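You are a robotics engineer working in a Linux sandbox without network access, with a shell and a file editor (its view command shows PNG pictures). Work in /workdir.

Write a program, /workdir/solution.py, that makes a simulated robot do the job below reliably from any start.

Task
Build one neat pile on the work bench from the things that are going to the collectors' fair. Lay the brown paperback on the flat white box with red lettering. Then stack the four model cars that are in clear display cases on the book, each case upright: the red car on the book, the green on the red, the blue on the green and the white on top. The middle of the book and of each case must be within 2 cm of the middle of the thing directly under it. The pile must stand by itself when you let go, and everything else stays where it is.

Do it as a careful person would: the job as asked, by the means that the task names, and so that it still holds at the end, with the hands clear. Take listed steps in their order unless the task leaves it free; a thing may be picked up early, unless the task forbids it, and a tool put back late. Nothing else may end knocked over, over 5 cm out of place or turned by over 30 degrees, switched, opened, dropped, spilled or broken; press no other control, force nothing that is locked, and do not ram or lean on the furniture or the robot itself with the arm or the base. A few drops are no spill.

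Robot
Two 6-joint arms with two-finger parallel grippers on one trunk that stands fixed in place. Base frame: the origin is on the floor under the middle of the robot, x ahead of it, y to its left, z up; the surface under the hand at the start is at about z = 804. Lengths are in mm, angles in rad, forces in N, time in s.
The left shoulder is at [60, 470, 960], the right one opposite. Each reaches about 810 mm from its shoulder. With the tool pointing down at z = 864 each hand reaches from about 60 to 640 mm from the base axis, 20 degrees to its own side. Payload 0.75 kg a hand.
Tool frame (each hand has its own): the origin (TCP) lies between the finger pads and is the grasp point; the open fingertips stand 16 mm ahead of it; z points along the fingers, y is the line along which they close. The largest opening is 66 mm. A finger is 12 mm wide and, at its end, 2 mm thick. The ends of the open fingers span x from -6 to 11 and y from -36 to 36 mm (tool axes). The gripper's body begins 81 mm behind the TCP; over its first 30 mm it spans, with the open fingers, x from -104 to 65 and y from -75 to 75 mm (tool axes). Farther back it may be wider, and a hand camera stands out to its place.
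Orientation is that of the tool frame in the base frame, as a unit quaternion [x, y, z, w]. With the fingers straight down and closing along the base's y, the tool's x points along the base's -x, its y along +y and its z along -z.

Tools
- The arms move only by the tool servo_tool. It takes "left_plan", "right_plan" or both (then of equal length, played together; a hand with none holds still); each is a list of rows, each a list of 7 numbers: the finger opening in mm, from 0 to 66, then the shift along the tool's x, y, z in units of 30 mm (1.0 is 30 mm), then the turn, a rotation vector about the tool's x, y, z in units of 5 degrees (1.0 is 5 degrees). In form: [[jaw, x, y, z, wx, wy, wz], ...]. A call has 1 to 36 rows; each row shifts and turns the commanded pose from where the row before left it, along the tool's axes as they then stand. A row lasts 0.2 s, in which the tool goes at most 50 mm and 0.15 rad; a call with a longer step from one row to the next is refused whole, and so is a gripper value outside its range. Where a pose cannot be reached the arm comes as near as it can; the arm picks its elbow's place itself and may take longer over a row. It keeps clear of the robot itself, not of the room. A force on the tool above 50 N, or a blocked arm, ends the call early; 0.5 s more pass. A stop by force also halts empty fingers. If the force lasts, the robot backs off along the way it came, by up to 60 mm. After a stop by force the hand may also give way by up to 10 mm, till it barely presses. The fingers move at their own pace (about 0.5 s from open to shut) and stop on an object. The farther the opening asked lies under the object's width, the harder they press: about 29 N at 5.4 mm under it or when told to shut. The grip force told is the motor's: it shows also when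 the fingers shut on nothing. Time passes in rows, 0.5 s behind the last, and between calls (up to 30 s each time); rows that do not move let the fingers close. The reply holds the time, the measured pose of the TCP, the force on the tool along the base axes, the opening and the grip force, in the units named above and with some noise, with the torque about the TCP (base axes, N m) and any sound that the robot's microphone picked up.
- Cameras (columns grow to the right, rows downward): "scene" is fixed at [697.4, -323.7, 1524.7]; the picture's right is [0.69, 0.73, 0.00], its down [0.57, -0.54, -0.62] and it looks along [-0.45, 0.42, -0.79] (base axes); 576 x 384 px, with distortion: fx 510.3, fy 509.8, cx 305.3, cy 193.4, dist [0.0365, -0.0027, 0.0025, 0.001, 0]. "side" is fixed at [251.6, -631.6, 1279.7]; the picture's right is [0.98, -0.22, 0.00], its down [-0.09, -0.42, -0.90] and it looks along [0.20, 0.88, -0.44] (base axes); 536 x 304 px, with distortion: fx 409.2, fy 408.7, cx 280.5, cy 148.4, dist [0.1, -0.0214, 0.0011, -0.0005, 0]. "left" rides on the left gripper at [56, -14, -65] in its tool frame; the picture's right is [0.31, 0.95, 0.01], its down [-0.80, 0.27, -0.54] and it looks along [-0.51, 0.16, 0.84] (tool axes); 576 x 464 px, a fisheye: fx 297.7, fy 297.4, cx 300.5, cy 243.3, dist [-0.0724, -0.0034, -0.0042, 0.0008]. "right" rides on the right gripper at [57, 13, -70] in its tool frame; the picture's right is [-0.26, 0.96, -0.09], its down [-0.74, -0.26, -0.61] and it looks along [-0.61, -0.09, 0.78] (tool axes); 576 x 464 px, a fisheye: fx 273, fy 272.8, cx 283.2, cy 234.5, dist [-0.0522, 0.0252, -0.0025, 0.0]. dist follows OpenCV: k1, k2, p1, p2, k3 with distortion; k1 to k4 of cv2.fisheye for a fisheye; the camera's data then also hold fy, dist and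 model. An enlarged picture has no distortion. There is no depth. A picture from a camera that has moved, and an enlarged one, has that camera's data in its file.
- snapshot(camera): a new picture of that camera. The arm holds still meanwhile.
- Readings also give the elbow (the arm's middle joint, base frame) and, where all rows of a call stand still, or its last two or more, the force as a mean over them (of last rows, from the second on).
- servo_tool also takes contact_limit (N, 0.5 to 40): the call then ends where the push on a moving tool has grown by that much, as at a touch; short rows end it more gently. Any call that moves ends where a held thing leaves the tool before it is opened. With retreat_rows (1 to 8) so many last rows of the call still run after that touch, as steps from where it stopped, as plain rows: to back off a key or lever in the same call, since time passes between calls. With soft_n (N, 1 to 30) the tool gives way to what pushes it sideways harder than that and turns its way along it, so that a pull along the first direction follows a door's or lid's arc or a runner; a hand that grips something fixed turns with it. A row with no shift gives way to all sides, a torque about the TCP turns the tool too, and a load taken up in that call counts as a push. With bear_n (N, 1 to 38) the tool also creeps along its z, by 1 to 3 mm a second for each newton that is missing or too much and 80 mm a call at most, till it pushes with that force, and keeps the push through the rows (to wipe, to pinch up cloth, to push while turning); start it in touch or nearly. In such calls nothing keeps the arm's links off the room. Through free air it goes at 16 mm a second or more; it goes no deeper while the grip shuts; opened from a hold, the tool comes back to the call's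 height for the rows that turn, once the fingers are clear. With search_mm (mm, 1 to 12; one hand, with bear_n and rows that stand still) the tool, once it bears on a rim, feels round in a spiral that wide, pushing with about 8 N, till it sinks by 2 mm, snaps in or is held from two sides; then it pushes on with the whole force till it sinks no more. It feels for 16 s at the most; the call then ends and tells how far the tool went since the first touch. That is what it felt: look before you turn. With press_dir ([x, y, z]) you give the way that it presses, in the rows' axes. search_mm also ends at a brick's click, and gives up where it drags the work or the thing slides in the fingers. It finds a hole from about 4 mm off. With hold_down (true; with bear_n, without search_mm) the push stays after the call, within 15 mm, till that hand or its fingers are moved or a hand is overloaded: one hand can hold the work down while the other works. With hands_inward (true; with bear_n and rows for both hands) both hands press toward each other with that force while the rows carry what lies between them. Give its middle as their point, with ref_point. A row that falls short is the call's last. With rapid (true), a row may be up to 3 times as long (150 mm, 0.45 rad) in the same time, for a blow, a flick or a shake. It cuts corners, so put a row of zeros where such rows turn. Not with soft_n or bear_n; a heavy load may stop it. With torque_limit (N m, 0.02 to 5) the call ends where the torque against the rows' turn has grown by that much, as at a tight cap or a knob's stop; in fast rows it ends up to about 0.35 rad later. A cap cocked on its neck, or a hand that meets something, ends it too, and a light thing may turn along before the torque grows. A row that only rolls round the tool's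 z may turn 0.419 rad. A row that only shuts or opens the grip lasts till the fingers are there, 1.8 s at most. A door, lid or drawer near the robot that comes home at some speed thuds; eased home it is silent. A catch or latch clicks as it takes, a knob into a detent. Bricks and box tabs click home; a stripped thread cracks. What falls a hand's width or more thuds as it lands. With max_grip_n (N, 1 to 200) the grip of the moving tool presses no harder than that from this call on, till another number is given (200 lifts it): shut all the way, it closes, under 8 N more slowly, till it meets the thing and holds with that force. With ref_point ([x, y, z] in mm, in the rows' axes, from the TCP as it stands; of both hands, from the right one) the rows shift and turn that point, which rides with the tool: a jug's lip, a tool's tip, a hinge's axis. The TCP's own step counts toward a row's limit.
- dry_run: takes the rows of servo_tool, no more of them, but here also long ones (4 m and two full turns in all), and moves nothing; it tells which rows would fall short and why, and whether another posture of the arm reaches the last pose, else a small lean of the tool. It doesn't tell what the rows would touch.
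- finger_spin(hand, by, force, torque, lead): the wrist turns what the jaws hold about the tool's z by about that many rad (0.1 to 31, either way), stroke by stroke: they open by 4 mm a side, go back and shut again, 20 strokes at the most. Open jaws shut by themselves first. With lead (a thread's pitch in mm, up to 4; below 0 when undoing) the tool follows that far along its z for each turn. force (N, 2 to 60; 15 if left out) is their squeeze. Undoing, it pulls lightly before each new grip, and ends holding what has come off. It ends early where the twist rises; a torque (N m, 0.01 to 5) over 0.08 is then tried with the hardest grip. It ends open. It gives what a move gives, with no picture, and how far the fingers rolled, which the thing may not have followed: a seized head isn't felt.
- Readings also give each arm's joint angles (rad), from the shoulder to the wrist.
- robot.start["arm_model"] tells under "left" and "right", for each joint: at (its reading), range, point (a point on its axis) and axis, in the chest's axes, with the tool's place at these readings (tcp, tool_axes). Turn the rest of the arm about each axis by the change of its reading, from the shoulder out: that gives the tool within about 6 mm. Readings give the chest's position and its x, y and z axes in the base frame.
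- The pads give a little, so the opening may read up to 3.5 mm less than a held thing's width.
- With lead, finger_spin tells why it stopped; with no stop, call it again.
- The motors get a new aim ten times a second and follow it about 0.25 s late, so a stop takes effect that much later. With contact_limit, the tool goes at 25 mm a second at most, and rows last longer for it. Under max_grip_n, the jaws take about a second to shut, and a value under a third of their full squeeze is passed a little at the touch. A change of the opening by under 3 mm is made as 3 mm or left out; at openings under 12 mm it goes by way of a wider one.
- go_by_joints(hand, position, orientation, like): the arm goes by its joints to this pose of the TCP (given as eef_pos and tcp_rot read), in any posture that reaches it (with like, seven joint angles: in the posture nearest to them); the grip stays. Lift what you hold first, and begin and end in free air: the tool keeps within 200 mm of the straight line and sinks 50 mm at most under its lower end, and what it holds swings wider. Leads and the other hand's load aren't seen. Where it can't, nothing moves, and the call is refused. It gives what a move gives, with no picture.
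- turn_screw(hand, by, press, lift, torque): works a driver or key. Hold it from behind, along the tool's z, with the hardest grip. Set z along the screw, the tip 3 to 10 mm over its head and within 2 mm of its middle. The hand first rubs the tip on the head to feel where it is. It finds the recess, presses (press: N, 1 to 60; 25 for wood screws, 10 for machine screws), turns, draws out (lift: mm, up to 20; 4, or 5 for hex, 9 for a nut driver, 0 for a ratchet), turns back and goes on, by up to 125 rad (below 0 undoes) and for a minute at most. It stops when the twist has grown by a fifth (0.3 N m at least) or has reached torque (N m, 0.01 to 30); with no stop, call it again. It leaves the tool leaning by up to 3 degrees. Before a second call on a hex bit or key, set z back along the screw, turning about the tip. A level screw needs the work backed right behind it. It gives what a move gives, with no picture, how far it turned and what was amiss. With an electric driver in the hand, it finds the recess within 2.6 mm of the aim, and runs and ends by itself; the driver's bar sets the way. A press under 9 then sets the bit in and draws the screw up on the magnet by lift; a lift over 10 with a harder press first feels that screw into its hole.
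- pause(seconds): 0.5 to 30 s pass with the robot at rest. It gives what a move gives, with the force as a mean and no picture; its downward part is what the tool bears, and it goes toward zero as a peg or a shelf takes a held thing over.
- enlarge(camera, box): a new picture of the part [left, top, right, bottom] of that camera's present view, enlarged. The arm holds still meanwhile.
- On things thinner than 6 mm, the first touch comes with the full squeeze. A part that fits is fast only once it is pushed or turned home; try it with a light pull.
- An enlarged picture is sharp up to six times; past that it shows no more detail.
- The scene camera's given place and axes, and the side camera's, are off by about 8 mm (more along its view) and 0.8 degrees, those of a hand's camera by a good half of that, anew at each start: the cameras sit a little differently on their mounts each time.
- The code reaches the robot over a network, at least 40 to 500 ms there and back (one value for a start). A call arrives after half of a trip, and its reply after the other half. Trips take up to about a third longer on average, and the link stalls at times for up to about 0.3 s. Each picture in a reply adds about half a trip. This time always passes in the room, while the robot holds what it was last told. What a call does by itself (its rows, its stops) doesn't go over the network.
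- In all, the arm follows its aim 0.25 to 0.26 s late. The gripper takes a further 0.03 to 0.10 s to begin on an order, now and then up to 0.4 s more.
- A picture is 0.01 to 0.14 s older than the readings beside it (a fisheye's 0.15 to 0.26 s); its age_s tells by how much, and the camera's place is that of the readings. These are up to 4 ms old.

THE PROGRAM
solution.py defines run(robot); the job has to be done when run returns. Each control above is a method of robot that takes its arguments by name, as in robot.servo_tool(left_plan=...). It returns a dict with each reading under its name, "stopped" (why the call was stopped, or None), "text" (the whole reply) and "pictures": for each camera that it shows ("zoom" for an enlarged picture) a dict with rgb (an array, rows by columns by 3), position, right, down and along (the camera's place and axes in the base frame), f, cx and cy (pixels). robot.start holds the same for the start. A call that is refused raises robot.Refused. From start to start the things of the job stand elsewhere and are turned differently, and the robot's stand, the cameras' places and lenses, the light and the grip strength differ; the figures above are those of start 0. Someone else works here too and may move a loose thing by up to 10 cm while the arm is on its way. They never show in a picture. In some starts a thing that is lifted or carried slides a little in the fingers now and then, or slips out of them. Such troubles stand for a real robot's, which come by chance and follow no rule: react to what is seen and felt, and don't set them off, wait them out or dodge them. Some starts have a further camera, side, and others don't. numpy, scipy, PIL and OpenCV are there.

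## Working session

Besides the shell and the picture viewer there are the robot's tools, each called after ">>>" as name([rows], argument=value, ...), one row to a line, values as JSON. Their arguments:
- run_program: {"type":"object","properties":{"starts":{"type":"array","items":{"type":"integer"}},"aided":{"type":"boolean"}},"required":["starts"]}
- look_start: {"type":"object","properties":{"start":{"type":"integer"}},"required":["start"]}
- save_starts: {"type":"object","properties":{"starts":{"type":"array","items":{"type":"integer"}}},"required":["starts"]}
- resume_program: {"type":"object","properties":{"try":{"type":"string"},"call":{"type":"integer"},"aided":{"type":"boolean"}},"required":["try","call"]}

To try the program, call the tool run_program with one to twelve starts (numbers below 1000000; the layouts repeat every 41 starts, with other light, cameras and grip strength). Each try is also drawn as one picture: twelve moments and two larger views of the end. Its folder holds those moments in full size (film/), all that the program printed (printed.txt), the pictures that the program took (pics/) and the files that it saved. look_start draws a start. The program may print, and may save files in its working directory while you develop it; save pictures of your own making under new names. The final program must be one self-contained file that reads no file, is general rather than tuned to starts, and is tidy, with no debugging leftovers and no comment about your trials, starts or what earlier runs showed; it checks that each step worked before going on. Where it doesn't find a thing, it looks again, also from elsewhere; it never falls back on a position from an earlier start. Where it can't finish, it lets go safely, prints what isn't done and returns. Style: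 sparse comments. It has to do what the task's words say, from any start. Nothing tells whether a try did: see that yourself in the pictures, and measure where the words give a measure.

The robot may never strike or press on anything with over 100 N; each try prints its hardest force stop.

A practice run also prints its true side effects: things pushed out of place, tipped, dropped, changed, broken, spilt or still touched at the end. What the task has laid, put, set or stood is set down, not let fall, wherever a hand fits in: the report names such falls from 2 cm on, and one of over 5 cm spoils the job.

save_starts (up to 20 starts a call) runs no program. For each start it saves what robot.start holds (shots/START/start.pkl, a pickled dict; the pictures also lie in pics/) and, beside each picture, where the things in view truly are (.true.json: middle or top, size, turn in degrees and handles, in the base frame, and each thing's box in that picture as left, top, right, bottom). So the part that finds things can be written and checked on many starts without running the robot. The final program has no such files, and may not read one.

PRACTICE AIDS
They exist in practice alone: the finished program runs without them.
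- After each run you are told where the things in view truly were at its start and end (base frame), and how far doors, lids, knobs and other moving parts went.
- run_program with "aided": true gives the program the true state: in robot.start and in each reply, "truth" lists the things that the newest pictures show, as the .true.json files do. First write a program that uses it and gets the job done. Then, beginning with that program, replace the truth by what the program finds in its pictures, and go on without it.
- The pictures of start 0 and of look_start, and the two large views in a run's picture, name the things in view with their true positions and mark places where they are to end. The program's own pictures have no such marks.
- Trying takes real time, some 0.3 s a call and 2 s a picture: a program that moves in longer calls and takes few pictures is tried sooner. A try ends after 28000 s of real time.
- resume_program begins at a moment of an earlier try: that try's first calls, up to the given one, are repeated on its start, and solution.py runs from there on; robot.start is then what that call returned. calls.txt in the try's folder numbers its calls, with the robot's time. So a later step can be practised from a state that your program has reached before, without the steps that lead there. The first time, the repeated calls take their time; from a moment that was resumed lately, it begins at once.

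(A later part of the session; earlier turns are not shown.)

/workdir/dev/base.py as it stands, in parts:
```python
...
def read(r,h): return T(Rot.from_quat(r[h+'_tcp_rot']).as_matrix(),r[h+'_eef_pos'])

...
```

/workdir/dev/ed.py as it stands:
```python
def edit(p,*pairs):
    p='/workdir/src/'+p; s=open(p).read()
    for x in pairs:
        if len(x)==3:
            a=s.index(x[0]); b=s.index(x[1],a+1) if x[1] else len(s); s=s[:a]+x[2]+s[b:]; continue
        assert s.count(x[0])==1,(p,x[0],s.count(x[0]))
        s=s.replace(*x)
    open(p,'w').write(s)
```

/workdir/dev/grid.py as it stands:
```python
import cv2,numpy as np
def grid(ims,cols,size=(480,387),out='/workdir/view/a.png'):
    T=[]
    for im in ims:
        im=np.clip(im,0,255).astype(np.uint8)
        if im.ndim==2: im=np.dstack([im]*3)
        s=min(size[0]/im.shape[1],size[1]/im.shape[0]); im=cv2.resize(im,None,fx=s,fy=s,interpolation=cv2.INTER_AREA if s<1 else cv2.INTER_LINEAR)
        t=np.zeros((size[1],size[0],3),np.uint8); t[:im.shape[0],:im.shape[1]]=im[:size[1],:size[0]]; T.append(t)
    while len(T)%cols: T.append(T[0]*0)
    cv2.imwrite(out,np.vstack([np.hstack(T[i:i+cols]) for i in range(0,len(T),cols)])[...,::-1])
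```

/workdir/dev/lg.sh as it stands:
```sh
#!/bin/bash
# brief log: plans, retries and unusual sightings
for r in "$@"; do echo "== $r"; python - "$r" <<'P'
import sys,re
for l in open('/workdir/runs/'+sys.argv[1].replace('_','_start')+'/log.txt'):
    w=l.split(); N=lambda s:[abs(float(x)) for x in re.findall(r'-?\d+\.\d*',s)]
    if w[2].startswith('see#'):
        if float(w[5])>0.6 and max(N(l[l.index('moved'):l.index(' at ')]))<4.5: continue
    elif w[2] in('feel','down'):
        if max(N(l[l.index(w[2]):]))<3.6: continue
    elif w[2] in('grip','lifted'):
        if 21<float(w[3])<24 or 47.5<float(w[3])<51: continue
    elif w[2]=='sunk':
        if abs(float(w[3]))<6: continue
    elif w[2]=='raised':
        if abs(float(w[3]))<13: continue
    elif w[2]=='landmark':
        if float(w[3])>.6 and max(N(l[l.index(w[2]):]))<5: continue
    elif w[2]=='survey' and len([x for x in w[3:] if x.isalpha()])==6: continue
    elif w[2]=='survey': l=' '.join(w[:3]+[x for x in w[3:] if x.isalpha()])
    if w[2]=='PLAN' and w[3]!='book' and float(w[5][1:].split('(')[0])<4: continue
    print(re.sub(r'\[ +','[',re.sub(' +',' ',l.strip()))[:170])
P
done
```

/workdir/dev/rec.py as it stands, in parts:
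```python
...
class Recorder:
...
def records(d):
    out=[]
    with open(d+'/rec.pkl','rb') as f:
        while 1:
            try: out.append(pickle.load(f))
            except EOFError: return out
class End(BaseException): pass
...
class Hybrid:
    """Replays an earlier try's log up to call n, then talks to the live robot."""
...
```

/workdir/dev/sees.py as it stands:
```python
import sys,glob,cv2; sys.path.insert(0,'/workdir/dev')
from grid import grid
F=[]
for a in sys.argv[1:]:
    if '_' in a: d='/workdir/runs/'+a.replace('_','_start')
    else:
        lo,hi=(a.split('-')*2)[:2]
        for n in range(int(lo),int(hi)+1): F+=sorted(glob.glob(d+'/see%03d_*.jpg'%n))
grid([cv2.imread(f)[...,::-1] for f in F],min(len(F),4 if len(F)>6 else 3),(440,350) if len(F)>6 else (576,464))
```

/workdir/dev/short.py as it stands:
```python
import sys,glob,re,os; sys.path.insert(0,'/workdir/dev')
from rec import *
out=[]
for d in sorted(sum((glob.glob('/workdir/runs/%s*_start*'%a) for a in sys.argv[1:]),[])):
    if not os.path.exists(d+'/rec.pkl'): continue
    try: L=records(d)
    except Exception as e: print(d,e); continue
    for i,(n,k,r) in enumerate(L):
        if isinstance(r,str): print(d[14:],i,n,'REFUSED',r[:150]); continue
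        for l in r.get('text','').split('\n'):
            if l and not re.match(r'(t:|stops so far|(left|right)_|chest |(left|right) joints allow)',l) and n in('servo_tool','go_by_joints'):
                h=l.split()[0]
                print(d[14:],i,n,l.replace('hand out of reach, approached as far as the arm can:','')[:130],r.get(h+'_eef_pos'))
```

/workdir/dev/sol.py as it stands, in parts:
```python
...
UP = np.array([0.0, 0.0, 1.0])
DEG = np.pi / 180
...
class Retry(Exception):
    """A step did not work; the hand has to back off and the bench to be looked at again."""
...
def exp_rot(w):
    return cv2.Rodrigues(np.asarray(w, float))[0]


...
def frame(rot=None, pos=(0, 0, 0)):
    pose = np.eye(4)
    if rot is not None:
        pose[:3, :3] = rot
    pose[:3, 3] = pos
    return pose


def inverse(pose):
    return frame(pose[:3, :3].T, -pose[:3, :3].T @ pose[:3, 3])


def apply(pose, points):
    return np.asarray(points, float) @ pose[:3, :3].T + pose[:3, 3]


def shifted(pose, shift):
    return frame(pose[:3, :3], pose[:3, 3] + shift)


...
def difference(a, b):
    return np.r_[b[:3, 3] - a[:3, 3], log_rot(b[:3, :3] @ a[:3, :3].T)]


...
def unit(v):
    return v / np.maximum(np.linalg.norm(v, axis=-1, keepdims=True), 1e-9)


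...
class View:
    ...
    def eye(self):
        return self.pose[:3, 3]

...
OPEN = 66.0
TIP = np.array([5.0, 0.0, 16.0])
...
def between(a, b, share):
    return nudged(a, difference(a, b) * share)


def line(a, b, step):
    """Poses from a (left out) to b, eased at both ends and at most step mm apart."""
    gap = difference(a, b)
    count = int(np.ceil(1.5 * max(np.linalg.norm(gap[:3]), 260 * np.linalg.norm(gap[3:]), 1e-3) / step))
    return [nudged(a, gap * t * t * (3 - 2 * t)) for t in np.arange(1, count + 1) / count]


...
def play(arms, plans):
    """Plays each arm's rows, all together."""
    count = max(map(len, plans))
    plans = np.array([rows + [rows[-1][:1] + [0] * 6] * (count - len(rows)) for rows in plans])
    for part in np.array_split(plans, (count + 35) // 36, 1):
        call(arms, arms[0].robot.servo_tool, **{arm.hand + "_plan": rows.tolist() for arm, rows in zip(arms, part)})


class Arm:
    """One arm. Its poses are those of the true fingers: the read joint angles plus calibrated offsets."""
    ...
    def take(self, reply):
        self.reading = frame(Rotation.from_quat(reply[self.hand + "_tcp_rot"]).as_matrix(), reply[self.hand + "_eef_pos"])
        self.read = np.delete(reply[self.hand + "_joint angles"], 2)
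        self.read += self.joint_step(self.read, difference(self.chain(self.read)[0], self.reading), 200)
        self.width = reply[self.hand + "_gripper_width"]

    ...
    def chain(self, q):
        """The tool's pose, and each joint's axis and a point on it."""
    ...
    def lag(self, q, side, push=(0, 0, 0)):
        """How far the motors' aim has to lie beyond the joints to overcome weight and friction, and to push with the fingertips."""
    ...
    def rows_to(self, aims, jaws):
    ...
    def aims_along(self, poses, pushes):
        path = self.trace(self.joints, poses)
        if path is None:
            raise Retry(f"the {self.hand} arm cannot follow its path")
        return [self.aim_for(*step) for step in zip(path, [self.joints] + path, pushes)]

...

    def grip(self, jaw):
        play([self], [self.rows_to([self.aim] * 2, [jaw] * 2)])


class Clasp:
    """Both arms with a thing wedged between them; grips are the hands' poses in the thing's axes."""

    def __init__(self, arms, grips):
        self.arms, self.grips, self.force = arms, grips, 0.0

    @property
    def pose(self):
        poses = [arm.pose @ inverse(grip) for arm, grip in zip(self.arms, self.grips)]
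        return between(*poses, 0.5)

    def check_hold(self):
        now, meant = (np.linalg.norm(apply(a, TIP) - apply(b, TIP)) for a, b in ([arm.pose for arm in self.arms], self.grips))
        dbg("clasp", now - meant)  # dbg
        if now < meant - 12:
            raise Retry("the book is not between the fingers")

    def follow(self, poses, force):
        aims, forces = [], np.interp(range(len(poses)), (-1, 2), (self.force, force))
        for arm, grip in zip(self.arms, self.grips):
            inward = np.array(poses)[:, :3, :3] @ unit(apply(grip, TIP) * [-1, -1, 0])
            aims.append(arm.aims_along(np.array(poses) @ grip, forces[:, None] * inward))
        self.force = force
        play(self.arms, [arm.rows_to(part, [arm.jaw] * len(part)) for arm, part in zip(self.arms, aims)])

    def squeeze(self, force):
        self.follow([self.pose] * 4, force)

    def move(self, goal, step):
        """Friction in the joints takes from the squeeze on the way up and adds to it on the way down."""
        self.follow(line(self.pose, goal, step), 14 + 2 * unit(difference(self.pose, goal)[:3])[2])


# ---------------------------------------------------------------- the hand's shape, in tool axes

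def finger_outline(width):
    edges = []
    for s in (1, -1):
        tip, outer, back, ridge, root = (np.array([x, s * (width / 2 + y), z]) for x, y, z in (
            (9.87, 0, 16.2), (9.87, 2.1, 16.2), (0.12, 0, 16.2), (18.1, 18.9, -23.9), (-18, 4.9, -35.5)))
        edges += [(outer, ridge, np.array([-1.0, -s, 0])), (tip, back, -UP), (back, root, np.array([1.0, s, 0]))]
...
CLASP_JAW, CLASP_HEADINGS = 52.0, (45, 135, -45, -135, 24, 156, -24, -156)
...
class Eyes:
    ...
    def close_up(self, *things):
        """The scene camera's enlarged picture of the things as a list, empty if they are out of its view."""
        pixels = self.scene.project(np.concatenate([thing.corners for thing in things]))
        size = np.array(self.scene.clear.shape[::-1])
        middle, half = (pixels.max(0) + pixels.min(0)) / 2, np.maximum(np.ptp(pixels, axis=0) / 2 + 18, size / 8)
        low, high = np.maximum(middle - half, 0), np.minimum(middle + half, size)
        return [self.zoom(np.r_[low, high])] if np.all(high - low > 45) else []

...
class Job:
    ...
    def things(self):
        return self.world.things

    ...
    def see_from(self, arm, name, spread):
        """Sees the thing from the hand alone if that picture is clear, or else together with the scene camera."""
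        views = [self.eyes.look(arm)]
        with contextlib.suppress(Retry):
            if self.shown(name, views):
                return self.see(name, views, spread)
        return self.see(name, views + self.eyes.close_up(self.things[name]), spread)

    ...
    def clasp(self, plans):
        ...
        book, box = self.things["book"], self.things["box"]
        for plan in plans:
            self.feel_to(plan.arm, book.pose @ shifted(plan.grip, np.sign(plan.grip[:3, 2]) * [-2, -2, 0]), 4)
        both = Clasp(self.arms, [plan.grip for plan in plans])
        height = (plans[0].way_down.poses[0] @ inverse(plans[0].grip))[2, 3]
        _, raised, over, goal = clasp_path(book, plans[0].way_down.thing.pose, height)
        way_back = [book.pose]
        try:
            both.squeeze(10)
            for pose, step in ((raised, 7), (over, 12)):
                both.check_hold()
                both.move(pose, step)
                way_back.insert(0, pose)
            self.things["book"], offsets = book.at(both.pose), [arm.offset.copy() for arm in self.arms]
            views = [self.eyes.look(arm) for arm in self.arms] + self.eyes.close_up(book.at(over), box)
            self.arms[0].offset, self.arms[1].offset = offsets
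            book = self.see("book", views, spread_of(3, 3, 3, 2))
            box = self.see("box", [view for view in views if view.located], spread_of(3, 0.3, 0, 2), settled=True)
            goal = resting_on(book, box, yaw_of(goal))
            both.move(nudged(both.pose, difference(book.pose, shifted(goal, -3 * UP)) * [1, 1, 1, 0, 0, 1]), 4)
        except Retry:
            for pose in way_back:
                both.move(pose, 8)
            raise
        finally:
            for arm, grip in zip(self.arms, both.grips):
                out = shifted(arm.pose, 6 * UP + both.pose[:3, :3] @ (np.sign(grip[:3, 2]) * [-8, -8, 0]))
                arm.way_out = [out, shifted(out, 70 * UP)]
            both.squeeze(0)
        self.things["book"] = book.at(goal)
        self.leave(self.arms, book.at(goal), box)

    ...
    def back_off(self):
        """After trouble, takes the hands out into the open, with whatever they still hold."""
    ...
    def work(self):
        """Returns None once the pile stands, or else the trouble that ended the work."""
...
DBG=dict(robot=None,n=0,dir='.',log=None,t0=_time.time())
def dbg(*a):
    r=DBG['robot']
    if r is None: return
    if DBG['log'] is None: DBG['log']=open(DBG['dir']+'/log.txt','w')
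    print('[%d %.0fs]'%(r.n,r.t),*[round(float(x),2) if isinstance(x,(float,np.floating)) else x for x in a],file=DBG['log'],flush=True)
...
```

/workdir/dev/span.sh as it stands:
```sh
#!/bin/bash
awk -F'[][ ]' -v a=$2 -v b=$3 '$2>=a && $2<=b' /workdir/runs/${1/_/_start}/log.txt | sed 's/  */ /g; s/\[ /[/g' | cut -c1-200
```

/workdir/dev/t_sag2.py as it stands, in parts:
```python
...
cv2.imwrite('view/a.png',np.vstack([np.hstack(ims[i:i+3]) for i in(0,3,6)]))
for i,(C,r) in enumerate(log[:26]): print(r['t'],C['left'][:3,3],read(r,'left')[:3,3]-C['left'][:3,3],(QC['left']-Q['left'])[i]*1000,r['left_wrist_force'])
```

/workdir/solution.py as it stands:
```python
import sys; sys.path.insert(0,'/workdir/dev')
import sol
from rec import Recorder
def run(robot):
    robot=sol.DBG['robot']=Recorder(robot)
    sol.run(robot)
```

```bash
cd /workdir && dev/lg.sh 032_57 | cut -c1-150 | head -60; python dev/short.py 032 | cut -c1-110
```

```text
== 032_57
[89 133s] see#8 green share 0.00 [64] moved [0. 0. 0.] [0. 0. 0.] at [464.8 -3.4 821.2]
[90 133s] see#9 green share 0.00 [64, 60] moved [0. 0. 0.] [0. 0. 0.] at [464.8 -3.4 821.2]
[90 133s] RETRY the green is not where it should be
[149 206s] CLASP c7.6 [76. 42. -1.] lean18 52.0 [-75. -42. -2.] lean30 52.0 [326. 149.4 808.5] > [311.8 -54.1 838.9] 48
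[158 220s] see#11 book share 0.88 [80] moved [-1.7 4.9 0.2] [0. -0. -0.5] at [324.4 154.6 808.5]
[168 230s] see#13 book share 0.82 [196, 137] moved [1.1 -4.6 0.2] [-0. -0. 0.6] at [326. 149.5 808.6]
[183 248s] clasp 4.12
[186 256s] RETRY a move was stopped: stopped in row 10 (left hand): the force on the tool passed its limit at 50 N (the readings are from after the st
[251 337s] CLASP c2.4 [75. 41. -2.] lean30 52.0 [-75. -41. -2.] lean30 52.0 [322.4 157.4 809. ] > [311.7 -54. 838.8] 48
[286 377s] clasp 4.41
[289 384s] RETRY a move was stopped: stopped in row 7 (left hand): the force on the tool passed its limit at 53 N (the readings are from after the sto
[353 463s] CLASP c0.3 [75. 41. -2.] lean30 52.0 [-75. -41. -2.] lean30 52.0 [323.9 163.2 808.7] > [311.6 -53.9 838.6] 48
[388 502s] clasp 5.73
[389 506s] clasp -20.54
[392 513s] RETRY the book is not between the fingers
[456 591s] CLASP c0.5 [75. 42. -2.] lean30 52.0 [-75. -42. -2.] lean30 52.0 [323.4 169.3 808.4] > [311.8 -54.2 838.8] 48
[487 627s] clasp 3.06
[490 634s] RETRY a move was stopped: stopped in row 6 (left hand): the force on the tool passed its limit at 50 N (the readings are from after the sto
[554 713s] CLASP c0.4 [75. 42. -2.] lean30 52.0 [-75. -42. -2.] lean30 52.0 [327.3 177.1 808.7] > [311.6 -53.9 838.6] 48
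[585 749s] clasp -0.13
[586 753s] clasp -1.33
[592 762s] see#40 book share 0.91 [75, 80, 165] moved [0.8 -4.7 -0.8] [2.9 0.1 -2.5] at [309.2 -62.1 869.5]
[594 769s] RETRY a move was stopped: stopped in row 4 (left hand): the held thing left the tool; the commanded pose is now the measured one
[693 901s] see#47 red share 0.49 [74, 58] moved [4.6 -1.8 -0.1] [-0.1 0.1 0.9] at [323. -52.8 873.1]
[720 938s] see#54 red share 0.41 [24, 59] moved [-1.5 -0.9 0.2] [0. -0. 3.2] at [321.6 -53.7 873.3]
[731 954s] see#56 red share 0.49 [30, 49] moved [-4. -0.4 0.1] [-0. 0. -0.8] at [319. -53.3 873.2]
[802 1055s] see#74 red share 0.50 [50] moved [-0.7 -0.4 -0. ] [0. -0. 3.5] at [322.3 -53.2 873.1]
032_start57 184 servo_tool stopped in row 14 (left hand): the held thing left the tool; the commanded pose is 
032_start57 185 servo_tool heard: thud None
032_start57 185 servo_tool stopped in row 10 (left hand): the force on the tool passed its limit at 50 N (the 
032_start57 287 servo_tool stopped in row 12 (right hand): the held thing left the tool; the commanded pose is
032_start57 288 servo_tool stopped in row 7 (left hand): the force on the tool passed its limit at 53 N (the r
032_start57 488 servo_tool stopped in row 12 (right hand): the arm was blocked; the commanded pose is now the 
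032_start57 489 servo_tool stopped in row 6 (left hand): the force on the tool passed its limit at 50 N (the r
032_start57 594 servo_tool stopped in row 4 (left hand): the held thing left the tool; the commanded pose is n
```

```bash
cd /workdir && cat > dev/calls2.py <<'P'
import sys; sys.path.insert(0,'/workdir/dev')
from rec import *
L=records('/workdir/runs/'+sys.argv[1].replace('_','_start'))
R=lambda v:' '.join('%.0f'%x for x in v)
for a in sys.argv[2:]:
  lo,hi=map(int,a.split('-'))
  for i in range(lo,hi+1):
    n,k,r=L[i]
    if n=='servo_tool': print(i,len(k.get('left_plan',[])),len(k.get('right_plan',[])),'L',R(r['left_eef_pos']),'F',R(r['left_wrist_force']),'w',r['left_gripper_width'],r['left_finger_force'],'| R',R(r['right_eef_pos']),'F',R(r['right_wrist_force']),'w',r['right_gripper_width'],r['right_finger_force'],(r['stopped'] or '')[11:50])
P
python dev/calls2.py 032_57 182-186 285-289 387-390 486-490 584-595; dev/span.sh 032_57 149 183 | cut -c1-120; python dev/sees.py 032_57 12 15 40
```

```text
182 0 3 L 295 244 825 F -8 9 6 w 52.1 0.1 | R 349 58 828 F -11 -16 4 w 52.0 0.0 
183 4 4 L 297 242 825 F -16 30 6 w 52.8 5.8 | R 348 58 828 F -10 -37 5 w 52.8 6.5 
184 18 18 L 300 238 904 F 4 -2 2 w 52.6 0.6 | R 335 59 855 F -4 -7 -2 w 46.6 13.4 row 14 (left hand): the held thing left
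185 10 10 L 294 232 840 F 2 -3 -1 w 52.1 0.1 | R 335 66 826 F -6 -7 1 w 51.6 0.2 row 10 (left hand): the force on the to
186 4 4 L 294 234 841 F 1 -6 3 w 52.1 0.1 | R 341 62 849 F 13 18 -6 w 52.0 0.1 
285 0 3 L 306 248 830 F -7 8 6 w 52.4 0.1 | R 332 64 831 F -12 -23 8 w 52.6 1.9 
286 4 4 L 313 247 831 F -10 22 6 w 53.4 9.3 | R 330 66 831 F -7 -32 6 w 53.0 10.0 
287 18 18 L 312 246 890 F 0 2 7 w 50.8 0.4 | R 320 68 842 F -0 -3 -1 w 47.2 14.9 row 12 (right hand): the held thing lef
288 7 7 L 302 236 846 F 3 -3 2 w 52.6 0.0 | R 321 75 842 F -8 -9 -0 w 52.8 3.0 row 7 (left hand): the force on the too
289 4 4 L 303 245 850 F 5 -6 -6 w 52.9 0.2 | R 323 68 858 F 14 21 -4 w 51.8 0.0 
387 0 3 L 328 253 830 F -8 6 4 w 51.4 4.7 | R 315 68 827 F -8 -15 4 w 51.8 0.0 
388 4 4 L 330 253 830 F -8 30 8 w 51.5 5.0 | R 316 69 828 F -13 -40 8 w 53.0 4.1 
389 14 14 L 328 245 895 F 1 -2 -10 w 52.3 0.0 | R 302 87 905 F -0 2 -8 w 50.4 0.0 
390 4 4 L 328 245 894 F -10 6 2 w 52.3 0.0 | R 309 78 891 F -2 -1 4 w 50.4 0.1 
486 0 3 L 340 262 832 F 1 1 5 w 52.3 0.1 | R 303 77 827 F -10 -19 4 w 50.5 0.1 
487 4 4 L 341 260 832 F -3 22 5 w 52.8 5.8 | R 302 80 827 F -14 -35 4 w 51.1 2.1 
488 13 13 L 338 258 884 F 1 1 6 w 51.8 1.1 | R 296 81 838 F 4 7 3 w 50.6 0.0 row 12 (right hand): the arm was blocke
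489 6 6 L 335 248 848 F -5 2 1 w 52.0 0.1 | R 300 83 829 F -7 -11 -1 w 50.4 0.1 row 6 (left hand): the force on the too
490 4 4 L 337 251 848 F -0 -4 9 w 51.8 0.1 | R 294 83 855 F 9 19 -5 w 50.4 0.1 
584 0 3 L 354 269 832 F 2 1 7 w 52.3 0.0 | R 297 86 826 F -5 -10 3 w 50.4 0.1 
585 4 4 L 354 265 831 F -2 17 5 w 52.8 5.8 | R 294 90 827 F -7 -18 4 w 51.0 2.2 
586 14 14 L 351 268 890 F 9 14 -13 w 52.8 6.2 | R 294 94 892 F -8 -14 -12 w 51.6 3.7 
587 30 30 L 328 34 892 F -2 20 0 w 52.9 5.9 | R 285 -149 884 F 5 3 -8 w 51.2 2.4 
593 14 14 L 330 46 858 F 6 3 8 w 52.6 5.1 | R 296 -140 858 F -11 -16 6 w 50.9 1.3 
594 4 4 L 332 48 862 F 2 -2 2 w 52.2 0.1 | R 299 -141 858 F 3 1 1 w 50.4 0.0 row 4 (left hand): the held thing left 
595 3 0 L 325 61 849 F 11 -12 -6 w 52.2 0.1 | R 299 -141 858 F 2 1 0 w 50.4 0.0 
[149 206s] survey red [525.7 337. 821.5] blue [332.8 -395.8 821.2] white [399. -196.2 821.4] green [513.2 56.7 821.2] bo
[149 206s] CLASP c7.6 [76. 42. -1.] lean18 52.0 [-75. -42. -2.] lean30 52.0 [326. 149.4 808.5] > [311.8 -54.1 838.9] 48
[155 216s] see#10 book share 0.82 [100, 223] moved [0.1 0.3 -0.2] [-0. -0. -0.] at [326.1 149.6 808.3]
[158 220s] see#11 book share 0.88 [80] moved [-1.7 4.9 0.2] [0. -0. -0.5] at [324.4 154.6 808.5]
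[161 223s] see#12 book share 0.89 [70] moved [0.5 -0.4 -0. ] [0. 0. 0.] at [324.9 154.1 808.5]
[168 230s] see#13 book share 0.82 [196, 137] moved [1.1 -4.6 0.2] [-0. -0. 0.6] at [326. 149.5 808.6]
[171 234s] see#14 book share 0.71 [99] moved [-0.1 -0.1 -0.3] [-0. 0. 0.6] at [326. 149.5 808.3]
[174 237s] see#15 book share 0.89 [92] moved [1.2 0.2 -0.2] [0. -0. -1.2] at [327.2 149.7 808.1]
[180 244s] feel [0.3 -0.5 -0.2]
[182 246s] feel [0.3 0.6 0.7]
[183 248s] clasp 4.12
```

View /workdir/view/a.png

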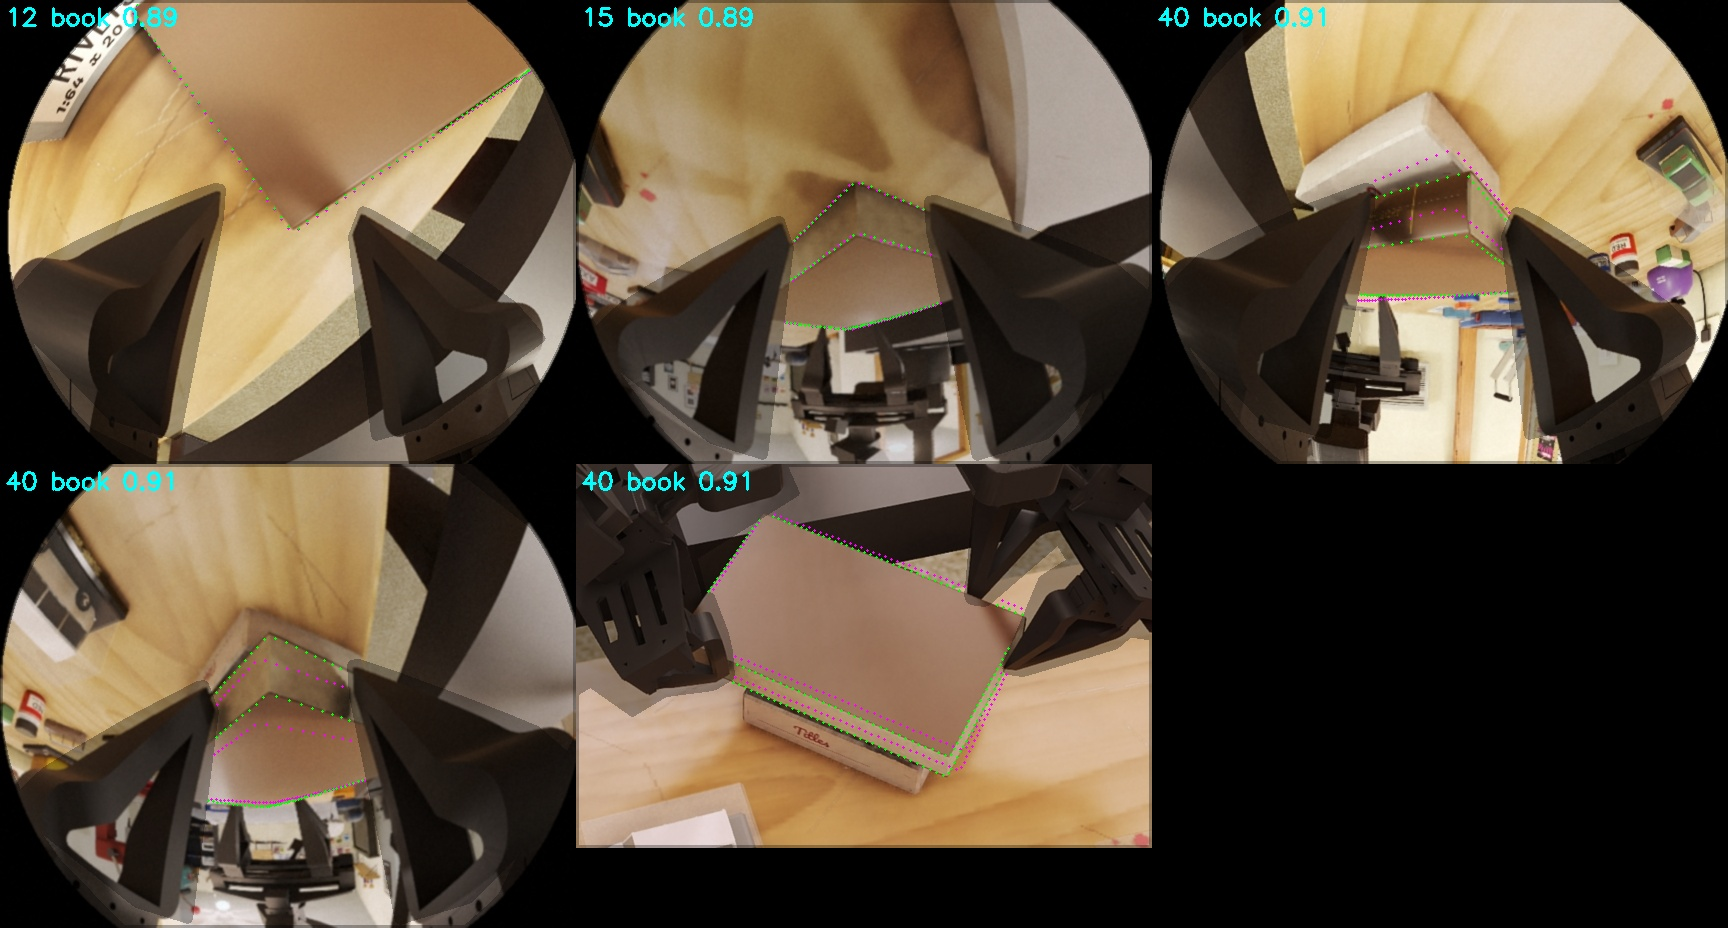

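```bash
cd /workdir && cat > /tmp/e.py <<'P'
import sys; sys.path.insert(0,'/workdir/dev')
from ed import edit
edit('d_arm.py',
('class Clasp:','# ---------------------------------------------------------------- the hand','''class Clasp:
    """Both arms with a thing wedged between them; grips are the hands' poses in the thing's axes."""

    def __init__(self, arms, grips):
        self.arms, self.grips, self.force = arms, grips, 0.0
        self.inward = [unit(apply(grip, TIP) * [-1, -1, 0]) for grip in grips]

    @property
    def poses(self):
        return [arm.pose @ inverse(grip) for arm, grip in zip(self.arms, self.grips)]

    @property
    def pose(self):
        return between(*self.poses, 0.5)

    @property
    def closing(self):
        """How much nearer to each other the hands are than their grips say."""
        now, meant = (np.linalg.norm(apply(a, TIP) - apply(b, TIP)) for a, b in ([arm.pose for arm in self.arms], self.grips))
        return meant - now

    def follow(self, poses, force):
        forces = np.interp(range(len(poses)), (-1, 2), (self.force, force))[:, None]
        aims = [arm.aims_along(np.array(poses) @ grip, forces * (np.array(poses)[:, :3, :3] @ inward))
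                for arm, grip, inward in zip(self.arms, self.grips, self.inward)]
        self.force = force
        play(self.arms, [arm.rows_to(part, [arm.jaw] * len(part)) for arm, part in zip(self.arms, aims)])

    def squeeze(self, force):
        self.follow([self.pose] * 4, force)
        dbg("clasp", self.closing)  # dbg
        closing = np.clip(self.closing, -8, 5)
        self.grips = [shifted(grip, closing / 2 * inward) for grip, inward in zip(self.grips, self.inward)]

    def move(self, goal, step):
        self.follow(line(self.pose, goal, step), self.force)
        dbg("clasp", self.closing, self.force, [difference(pose, goal)[:3] for pose in self.poses])  # dbg
        if self.closing > 12:
            raise Retry("the book is not between the fingers")

    def lift(self, goal):
        """Rises in stages. The squeeze adds to a stretched arm's load, so it is eased while one hand stays behind."""
        start = self.pose
        for share in (0.2, 0.4, 0.7, 1):
            for _ in range(3):
                self.move(between(start, goal, share), 5)
                if abs(difference(*self.poses)[2]) < 9:
                    break
                self.force = max(self.force - 2.5, 6)
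            else:
                raise Retry("the hands do not rise together")


'''))
edit('i_job.py',
('''            both.squeeze(10)
''','''            self.things["book"], offsets''','''            both.squeeze(12)
            both.lift(raised)
            way_back.insert(0, raised)
            both.move(over, 12)
'''),
('''            for pose in way_back:
                both.move(pose, 8)
''','''            for pose in way_back if both.closing < 12 else ():
                both.move(pose, 8)
'''),
('''            both.squeeze(0)
''','''            with contextlib.suppress(Retry):
                both.squeeze(0)
'''))
P
python /tmp/e.py && ./build.sh && cat dev/stub_book.py && cat > dev/stub_res.py <<'P'
import sys; sys.path.insert(0,'/workdir/dev')
import sol
from rec import *
def run(robot):
    robot=sol.DBG['robot']=Recorder(Hybrid('/workdir/runs/032_start57',182,robot))
    job=sol.Job(robot); old=job.clasp
    def clasp(p):
        try: old(p)
        except sol.Retry as e: print(e); job.back_off()
        raise End()
    job.clasp=clasp
    try: job.work()
    except End as e: print(e)
P
cp dev/stub_res.py solution.py
```

```text
import sys; sys.path.insert(0,'/workdir/dev')
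import sol
from rec import Recorder
step=sol.Job.step
def short(self):
    if sol.pile_count(self.things)>=2 and sol.offset_on(self.things['book'],self.things['box'])<11: return True
    return step(self)
sol.Job.step=short; sol.MOST_TROUBLES=4
def run(robot):
    robot=sol.DBG['robot']=Recorder(robot)
    sol.run(robot)
```

>>> resume_program(try="032_start57", call=182)

```text
start 57: the program ran to its end; ended at 291 s after 8 calls; force stops 0; side effects: none; picture: runs/033_start57/film.png
truly, at the start (base frame, mm): paperback middle [319.0, 150.0, 813.0], turned 167.0 degrees; document box middle [307.0, -52.0, 817.0], turned 48.0 degrees; cased model car middle [424.0, 75.0, 826.0], turned 16.0 degrees; cased model car middle [459.0, -1.0, 826.0], turned -3.0 degrees; cased model car middle [329.0, -391.0, 826.0], turned -104.0 degrees; cased model car middle [394.0, -193.0, 826.0], turned -89.0 degrees; flat rechargeable battery middle [531.0, -306.0, 810.0], turned -62.0 degrees; parts box middle [432.0, 239.0, 827.0], turned -91.0 degrees; paint jar cap middle [601.0, -148.0, 843.0], turned -125.0 degrees; flat rechargeable battery middle [556.0, -373.0, 810.0], turned 19.0 degrees; paint jar cap middle [579.0, -83.0, 843.0], turned -100.0 degrees; dull fastback body shell middle [529.0, 179.0, 811.0], turned -30.0 degrees; paint jar middle [601.0, -148.0, 819.0], turned -125.0 degrees; resin window mould middle [514.0, -464.0, 809.0], turned -132.0 degrees; paint jar middle [579.0, -83.0, 819.0], turned -100.0 degrees; paint jar cap middle [657.0, -273.0, 843.0], turned -88.0 degrees
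truly, at the end (base frame, mm): paperback middle [317.0, 149.0, 813.0], turned 135.0 degrees; document box middle [307.0, -52.0, 817.0], turned 48.0 degrees; cased model car middle [517.0, 337.0, 826.0], turned 135.0 degrees; cased model car middle [506.0, 59.0, 826.0], turned -2.0 degrees; cased model car middle [329.0, -391.0, 826.0], turned -104.0 degrees; cased model car middle [394.0, -193.0, 826.0], turned -89.0 degrees; parts box middle [434.0, 238.0, 827.0], turned -89.0 degrees; dull fastback body shell middle [529.0, 179.0, 811.0], turned -30.0 degrees; paint jar cap middle [579.0, -83.0, 843.0], turned -100.0 degrees; paint jar middle [579.0, -83.0, 819.0], turned -100.0 degrees; dull van body shell middle [618.0, 5.0, 816.0], turned -56.0 degrees; rear wheels middle [548.0, 433.0, 820.0], turned to -0.0 degrees (shut 0.0, open 360.0); rebuilt sedan middle [561.0, 414.0, 814.0], turned -57.0 degrees; front wheels middle [573.0, 394.0, 820.0], turned to -0.0 degrees (shut 0.0, open 360.0); paint jar cap middle [601.0, -148.0, 843.0], turned -125.0 degrees; paint jar middle [601.0, -148.0, 819.0], turned -125.0 degrees
truly, parts that move: front wheels turns from 0 (shut) to 360 (open) degrees: -0 at the start, -0 to -0 on the way, -0 at the end; press lever turns from 0 (shut) to 85 (open) degrees: -0 at the start, -0 to -0 on the way, -0 at the end; rear wheels turns from 0 (shut) to 360 (open) degrees: -0 at the start, -0 to -0 on the way, -0 at the end
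the green is not where it should be
a move was stopped: stopped in row 5 (right hand): the held thing left the tool; the commanded pose is now the measured one
```

```bash
cd /workdir && python dev/calls2.py 033_57 182-188; dev/span.sh 033_57 183 200 | sed 's/array//g'| cut -c1-150; cat dev/t_j.py; python dev/t_j.py 033_57 right 182-186
```

```text
182 0 3 L 295 244 825 F -8 9 6 w 52.1 0.1 | R 349 58 828 F -11 -16 4 w 52.0 0.0 
183 4 4 L 298 242 825 F -15 32 9 w 53.0 9.7 | R 348 58 828 F -10 -41 6 w 52.9 6.2 
184 6 6 L 300 238 844 F 3 -1 3 w 52.4 4.7 | R 352 53 840 F 2 3 -1 w 52.6 0.8 row 5 (right hand): the held thing left
185 3 3 L 295 243 823 F -5 9 18 w 52.0 3.2 | R 344 59 831 F 9 -22 22 w 53.6 11.9 
186 4 4 L 293 244 823 F 4 -2 5 w 51.0 0.4 | R 346 59 826 F -5 -7 2 w 50.5 2.1 row 3 (right hand): the held thing left
187 3 0 L 288 255 822 F 8 -8 -8 w 50.8 0.0 | R 346 59 826 F -5 -6 1 w 50.4 1.5 
188 9 0 L 286 256 893 F 2 -0 -11 w 50.8 0.1 | R 346 59 826 F -4 -7 1 w 50.3 1.9 
[183 278s] clasp -3.9
[185 282s] clasp 0.23 12 [([0.6, -0.6, 2.8]), ([4.8, 0.2, -2.8])]
import sys; sys.path.insert(0,'/workdir/dev')
from sol import *
from rec import records
class R: pass
log=records('/workdir/runs/'+sys.argv[1].replace('_','_start')); r=R(); r.start=log[0][2]
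for h in sys.argv[2].split(','):
    a=Arm(r,h); a.limits=a.limits+[[-.1],[.1]]; a.reach+=7; aim=None
    for i,(n,k,rep) in enumerate(log):
        if isinstance(rep,str): continue
        if n=='go_by_joints' and k['hand']==h: aim=frame(Rotation.from_quat(k['orientation']).as_matrix(),k['position'])
        elif n=='servo_tool' and h+'_plan' in k and aim is not None:
            for row in k[h+'_plan']: aim=aim@frame(exp_rot(np.array(row[4:])*5*DEG),np.array(row[1:4])*30)
        else: continue
        a.take(rep); P=a.postures(aim)
        if P and any(int(s.split('-')[0])<=i<=int(s.split('-')[1]) for s in sys.argv[3:]):
            q=min(P,key=lambda p:np.abs(p-a.read).max()); pose,axes,pts=a.chain(a.read)
            tau=np.cross(axes,pose[:3,3]-pts)@rep[h+'_wrist_force']/1000+axes@rep[h+'_wrist_torque']
            print(i,h[0],'read',(a.read*1000).round().astype(int),'aim-',((q-a.read)*1000).round().astype(int),'tau',tau,'F',rep[h+'_wrist_force'],rep['stopped'] and 'STOP' or '')
        if rep['stopped']: aim=a.reading
182 r read [  904   918   981   591  1115 -1449] aim- [  4  -8 -10   3  -8   3] tau [ 1.4  0.7  4.3 -0.5  4.1 -0. ] F [-10.8, -15.8, 3.7] 
183 r read [  906   922   971   578  1126 -1456] aim- [ 54  -7 -25  39 -11  19] tau [-6.4  1.2  8.1 -3.2  6.5 -0.1] F [-10.5, -41.4, 6.3] 
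184 r read [  901   900   970   557  1148 -1449] aim- [ 28 -62 -32  33   3  20] tau [-0.4 -0.2 -0.8  0.1 -0.8 -0. ] F [2.0, 2.6, -0.7] STOP
185 r read [  906   909   998   613  1113 -1458] aim- [ 53  51   2  24 -21   2] tau [-10.  -10.9  -3.2  -1.5   2.   -0.1] F [8.6, -21.6, 22.4] 
186 r read [  899   934   970   620  1135 -1466] aim- [  5  35  10 -12 -16   6] tau [ 0.2 -0.4  1.2 -0.4  1.  -0.1] F [-4.7, -7.3, 1.8] STOP
```

```bash
cd /workdir && cat > dev/t_stop.py <<'P'
import sys; sys.path.insert(0,'/workdir/dev')
from sol import *
from rec import records
class R: pass
for run,i0,h in (('033_57',186,'left'),('028_39',267,'right'),('028_75',262,'right'),('028_75',401,'right'),('023_6',208,'left'),('022_24',207,'right'),('030_48',122,'left'),('029_48',115,'left'),('030_42',184,'right')):
    log=records('/workdir/runs/'+run.replace('_','_start')); r=R(); r.start=log[0][2]; a=Arm(r,h); a.take(log[i0][2]); q0=a.read.copy(); T=np.eye(4); last=q0
    for i in range(i0+1,len(log)):
        n,k,rep=log[i]
        if n=='go_by_joints' or rep.get('stopped'): break
        if h+'_plan' in k:
            for row in k[h+'_plan']: T=T@frame(exp_rot(np.array(row[4:])*5*DEG),np.array(row[1:4])*30)
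            a.take(rep); side=np.sign(a.read-last); last=a.read.copy()
            aim0=a.chain(a.read+a.lag(a.read,side))[0]@inverse(T)
            print(run,i,'implied',difference(a.chain(q0)[0],aim0)[:3],'gravity lag',difference(a.chain(q0)[0],a.chain(q0+a.lag(q0,0))[0])[:3])
P
python dev/t_stop.py
cat > /tmp/e.py <<'P'
import sys; sys.path.insert(0,'/workdir/dev')
from ed import edit
edit('d_arm.py',
('''    def squeeze(self, force):
''','''    def move(self, goal, step):
        self.follow(line(self.pose, goal, step), self.force)''','''    def grip(self, jaw):
        play(self.arms, [arm.rows_to([arm.aim] * 2, [jaw] * 2) for arm in self.arms])

    def take_hold(self, force, jaw):
        """The arms press the corners between the fingers, and the fingers close on them."""
        self.follow([self.pose] * 4, force)
        self.grip(jaw)
        dbg("clasp", self.closing)  # dbg
        closing = np.clip(self.closing, -8, 5)
        self.grips = [shifted(grip, closing / 2 * inward) for grip, inward in zip(self.grips, self.inward)]

    def release(self):
        self.follow([self.pose] * 4, 2)
        self.grip(OPEN)

'''))
edit('i_job.py',('both.squeeze(12)','both.take_hold(11, CLASP_JAW - 3.2)'),('both.squeeze(0)','both.release()'))
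P
python /tmp/e.py && ./build.sh
```

```text
033_57 187 implied [ 3.4 -2.7  4.1] gravity lag [ 2.8 -2.2  5.6]
033_57 188 implied [ 2.9 -0.7  4. ] gravity lag [ 2.8 -2.2  5.6]
028_39 268 implied [ 1.  -0.9 11.1] gravity lag [2.4 1.  7.5]
028_39 269 implied [-0.3  0.9 -3.1] gravity lag [2.4 1.  7.5]
028_75 263 implied [ 1.5  1.2 18.3] gravity lag [ 2.6  0.8 11.7]
028_75 264 implied [3.  1.2 8.7] gravity lag [ 2.6  0.8 11.7]
028_75 402 implied [ 1.5 -0.8 14.3] gravity lag [2.5 1.3 9.3]
028_75 403 implied [ 2.7  1.6 11.4] gravity lag [2.5 1.3 9.3]
023_6 209 implied [ 3.7 -3.2  8.7] gravity lag [ 1.1 -2.7 19.1]
023_6 210 implied [-1.3 -2.3  3.5] gravity lag [ 1.1 -2.7 19.1]
022_24 208 implied [ 1.6  1.1 10.7] gravity lag [ 1.6  1.1 10.7]
030_48 125 implied [-0.8 -1.7  2.7] gravity lag [ 0.8 -3.2 12.7]
029_48 118 implied [-1.7 -2.4  4. ] gravity lag [ 0.8 -3.2 12.5]
030_42 187 implied [-1.   4.7 25.2] gravity lag [ 1.1  3.6 15.3]
```

>>> resume_program(try="032_start57", call=182)

```text
start 57: the program ran to its end; ended at 299 s after 10 calls; force stops 1, the hardest at 61 N; side effects: none; picture: runs/034_start57/film.png
truly, at the start (base frame, mm): paperback middle [319.0, 150.0, 813.0], turned 167.0 degrees; document box middle [307.0, -52.0, 817.0], turned 48.0 degrees; cased model car middle [424.0, 75.0, 826.0], turned 16.0 degrees; cased model car middle [459.0, -1.0, 826.0], turned -3.0 degrees; cased model car middle [329.0, -391.0, 826.0], turned -104.0 degrees; cased model car middle [394.0, -193.0, 826.0], turned -89.0 degrees; flat rechargeable battery middle [531.0, -306.0, 810.0], turned -62.0 degrees; parts box middle [432.0, 239.0, 827.0], turned -91.0 degrees; paint jar cap middle [601.0, -148.0, 843.0], turned -125.0 degrees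; flat rechargeable battery middle [556.0, -373.0, 810.0], turned 19.0 degrees; paint jar cap middle [579.0, -83.0, 843.0], turned -100.0 degrees; dull fastback body shell middle [529.0, 179.0, 811.0], turned -30.0 degrees; paint jar middle [601.0, -148.0, 819.0], turned -125.0 degrees; resin window mould middle [514.0, -464.0, 809.0], turned -132.0 degrees; paint jar middle [579.0, -83.0, 819.0], turned -100.0 degrees; paint jar cap middle [657.0, -273.0, 843.0], turned -88.0 degrees
truly, at the end (base frame, mm): paperback middle [325.0, 149.0, 813.0], turned -19.0 degrees; document box middle [307.0, -52.0, 817.0], turned 48.0 degrees; cased model car middle [517.0, 337.0, 826.0], turned 135.0 degrees; cased model car middle [506.0, 59.0, 826.0], turned -2.0 degrees; cased model car middle [329.0, -391.0, 826.0], turned -104.0 degrees; cased model car middle [394.0, -193.0, 826.0], turned -89.0 degrees; parts box middle [435.0, 239.0, 827.0], turned -88.0 degrees; dull fastback body shell middle [529.0, 179.0, 811.0], turned -30.0 degrees; paint jar cap middle [579.0, -83.0, 843.0], turned -100.0 degrees; paint jar middle [579.0, -83.0, 819.0], turned -100.0 degrees; dull van body shell middle [618.0, 5.0, 816.0], turned -56.0 degrees; paint jar cap middle [601.0, -148.0, 843.0], turned -125.0 degrees; paint jar middle [601.0, -148.0, 819.0], turned -125.0 degrees; front wheels middle [573.0, 394.0, 820.0], turned to -0.0 degrees (shut 0.0, open 360.0); rebuilt sedan middle [561.0, 414.0, 814.0], turned -57.0 degrees; wheel axle middle [666.0, 229.0, 811.0], turned -74.0 degrees
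truly, parts that move: front wheels turns from 0 (shut) to 360 (open) degrees: -0 at the start, -0 to -0 on the way, -0 at the end
the green is not where it should be
a move was stopped: stopped in row 4 (left hand): the force on the tool passed its limit at 61 N (the readings are from after the stop); the commanded pose is now the measured one
```

```bash
cd /workdir && python dev/calls2.py 034_57 183-197 2>&1 | grep -v -E "^ |Trace|Index"; dev/span.sh 034_57 183 230 | sed 's/array//g'| cut -c1-150
```

```text
183 4 4 L 298 242 825 F -16 33 3 w 52.9 6.1 | R 348 58 828 F 6 -19 9 w 52.9 9.2 
184 2 2 L 298 242 825 F -8 26 8 w 52.6 31.9 | R 348 58 828 F 7 -20 9 w 52.9 9.0 
185 6 6 L 300 242 845 F 4 -2 1 w 49.0 3.7 | R 353 54 841 F 4 5 0 w 49.2 0.2 row 6 (left hand): the held thing left 
186 4 4 L 298 238 840 F -1 0 4 w 47.9 0.0 | R 351 60 841 F -5 -8 1 w 49.4 1.7 row 4 (left hand): the force on the too
187 4 4 L 303 236 845 F -4 1 -0 w 48.6 0.0 | R 349 63 852 F -14 -17 -1 w 49.1 0.0 
188 2 2 L 303 237 844 F -5 4 -0 w 65.6 0.0 | R 349 63 852 F -4 -6 -1 w 66.0 0.1 
189 4 0 L 295 244 851 F 8 -7 -4 w 65.6 0.1 | R 349 63 852 F -4 -6 -0 w 66.0 0.1 
190 7 0 L 294 247 920 F 1 -2 -10 w 65.6 0.1 | R 349 63 852 F -5 -5 -0 w 66.0 0.1 
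191 0 4 L 294 247 920 F 1 -2 -11 w 65.6 0.1 | R 360 52 859 F 12 16 -5 w 66.0 0.0 
192 0 7 L 294 247 920 F 1 -2 -10 w 65.6 0.0 | R 360 51 930 F -1 -0 -7 w 66.0 0.0 
[184 284s] clasp -3.95
```

```bash
cd /workdir && cat > dev/stub_res2.py <<'P'
import sys; sys.path.insert(0,'/workdir/dev')
import sol
from sol import *
from rec import *
def run(robot):
    robot=sol.DBG['robot']=Recorder(Hybrid('/workdir/runs/032_start57',182,robot))
    job=sol.Job(robot)
    def show(tag):
        out=[]
        for _ in range(4):
            r=robot.servo_tool(left_plan=[[job.arms[0].jaw,0,0,0,0,0,0]],right_plan=[[job.arms[1].jaw,0,0,0,0,0,0]])
            out.append([r['left_wrist_force'][1],r['left_finger_force'],r['right_wrist_force'][1],r['right_finger_force']])
        dbg(tag,np.array(out).T.round().astype(int).tolist())
    def pic(n): cv2.imwrite('p%d.png'%n,job.eyes.close_up(job.things['book'])[0].rgb[...,::-1].astype(np.uint8))
    def take_hold(self,force,jaw):
        show('touch'); pic(0)
        for f in (0,3,6):
            self.follow([self.pose]*4,f)
            self.grips=[shifted(g,self.closing/2*i) for g,i in zip(self.grips,self.inward)]
            self.follow([self.pose]*2,f); show(f)
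        p=self.pose
        for k,h in enumerate((6,14,28)):
            self.move(shifted(p,h*UP),3); show('up'); pic(k+1)
        self.move(p,4)
        raise End()
    sol.Clasp.take_hold=take_hold
    old=job.clasp
    def clasp(p):
        try: old(p)
        except sol.Retry as e: print(e)
        raise End()
    job.clasp=clasp
    try: job.work()
    except End as e: print(e)
P
cp dev/stub_res2.py solution.py
```

```text
(no output)
```

>>> resume_program(try="032_start57", call=182)

```text
start 57: the program ran to its end; ended at 319 s after 39 calls; force stops 1, the hardest at 74 N; side effects: none; picture: runs/035_start57/film.png
truly, at the start (base frame, mm): paperback middle [319.0, 150.0, 813.0], turned 167.0 degrees; document box middle [307.0, -52.0, 817.0], turned 48.0 degrees; cased model car middle [424.0, 75.0, 826.0], turned 16.0 degrees; cased model car middle [459.0, -1.0, 826.0], turned -3.0 degrees; cased model car middle [329.0, -391.0, 826.0], turned -104.0 degrees; cased model car middle [394.0, -193.0, 826.0], turned -89.0 degrees; flat rechargeable battery middle [531.0, -306.0, 810.0], turned -62.0 degrees; parts box middle [432.0, 239.0, 827.0], turned -91.0 degrees; paint jar cap middle [601.0, -148.0, 843.0], turned -125.0 degrees; flat rechargeable battery middle [556.0, -373.0, 810.0], turned 19.0 degrees; paint jar cap middle [579.0, -83.0, 843.0], turned -100.0 degrees; dull fastback body shell middle [529.0, 179.0, 811.0], turned -30.0 degrees; paint jar middle [601.0, -148.0, 819.0], turned -125.0 degrees; resin window mould middle [514.0, -464.0, 809.0], turned -132.0 degrees; paint jar middle [579.0, -83.0, 819.0], turned -100.0 degrees; paint jar cap middle [657.0, -273.0, 843.0], turned -88.0 degrees
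truly, at the end (base frame, mm): paperback middle [325.0, 149.0, 813.0], turned 161.0 degrees; document box middle [307.0, -52.0, 817.0], turned 48.0 degrees; cased model car middle [517.0, 337.0, 826.0], turned 135.0 degrees; cased model car middle [506.0, 59.0, 826.0], turned -2.0 degrees; cased model car middle [329.0, -391.0, 826.0], turned -104.0 degrees; cased model car middle [394.0, -193.0, 826.0], turned -89.0 degrees; parts box middle [437.0, 239.0, 827.0], turned -88.0 degrees; dull fastback body shell middle [529.0, 179.0, 811.0], turned -30.0 degrees; paint jar cap middle [579.0, -83.0, 843.0], turned -100.0 degrees; paint jar middle [579.0, -83.0, 819.0], turned -100.0 degrees; dull van body shell middle [618.0, 5.0, 816.0], turned -56.0 degrees; paint jar cap middle [601.0, -148.0, 843.0], turned -125.0 degrees; paint jar middle [601.0, -148.0, 819.0], turned -125.0 degrees; axle tray middle [656.0, 264.0, 814.0], turned -74.0 degrees; polishing compound bar middle [734.0, -78.0, 814.0], turned 0.0 degrees; flat rechargeable battery middle [531.0, -306.0, 810.0], turned -62.0 degrees
the green is not where it should be
a move was stopped: stopped in row 5 (left hand): the force on the tool passed its limit at 74 N (the readings are from after the stop); the commanded pose is now the measured one
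```

```bash
cd /workdir && dev/span.sh 035_57 183 260 | sed 's/array//g'| cut -c1-150; python - <<'P'
import sys,glob,cv2; sys.path.insert(0,'/workdir/dev')
from grid import grid
F=sorted(glob.glob('/workdir/runs/035_start57/p?.png')); grid([cv2.imread(f)[...,::-1] for f in F],2,(576,400))
P
```

```text
[186 279s] touch [[10, 10, 10, 9], [1, 1, 1, 0], [-16, -15, -16, -15], [0, 0, 0, 0]]
[193 286s] 0 [[1, 1, 1, 0], [0, 0, 0, 0], [5, 4, 6, 5], [0, 0, 0, 0]]
[199 293s] 3 [[7, 7, 6, 6], [1, 1, 1, 1], [-19, -18, -19, -18], [1, 1, 0, 1]]
[205 300s] 6 [[3, 3, 3, 2], [1, 1, 1, 1], [-23, -24, -23, -23], [1, 1, 1, 1]]
[206 301s] clasp 0.11 6 [([-1.3, 2. , -1.8]), ([-0.6, 2. , 2. ])]
[210 305s] up [[4, 3, 4, 3], [1, 1, 2, 2], [0, 1, 0, 1], [1, 2, 1, 1]]
[212 308s] clasp 1.77 6 [([-3.6, 0. , -0.9]), ([1.9, -0.4, 1.7])]
[216 311s] up [[4, 3, 4, 4], [1, 1, 1, 2], [2, 3, 2, 2], [6, 6, 6, 6]]
```

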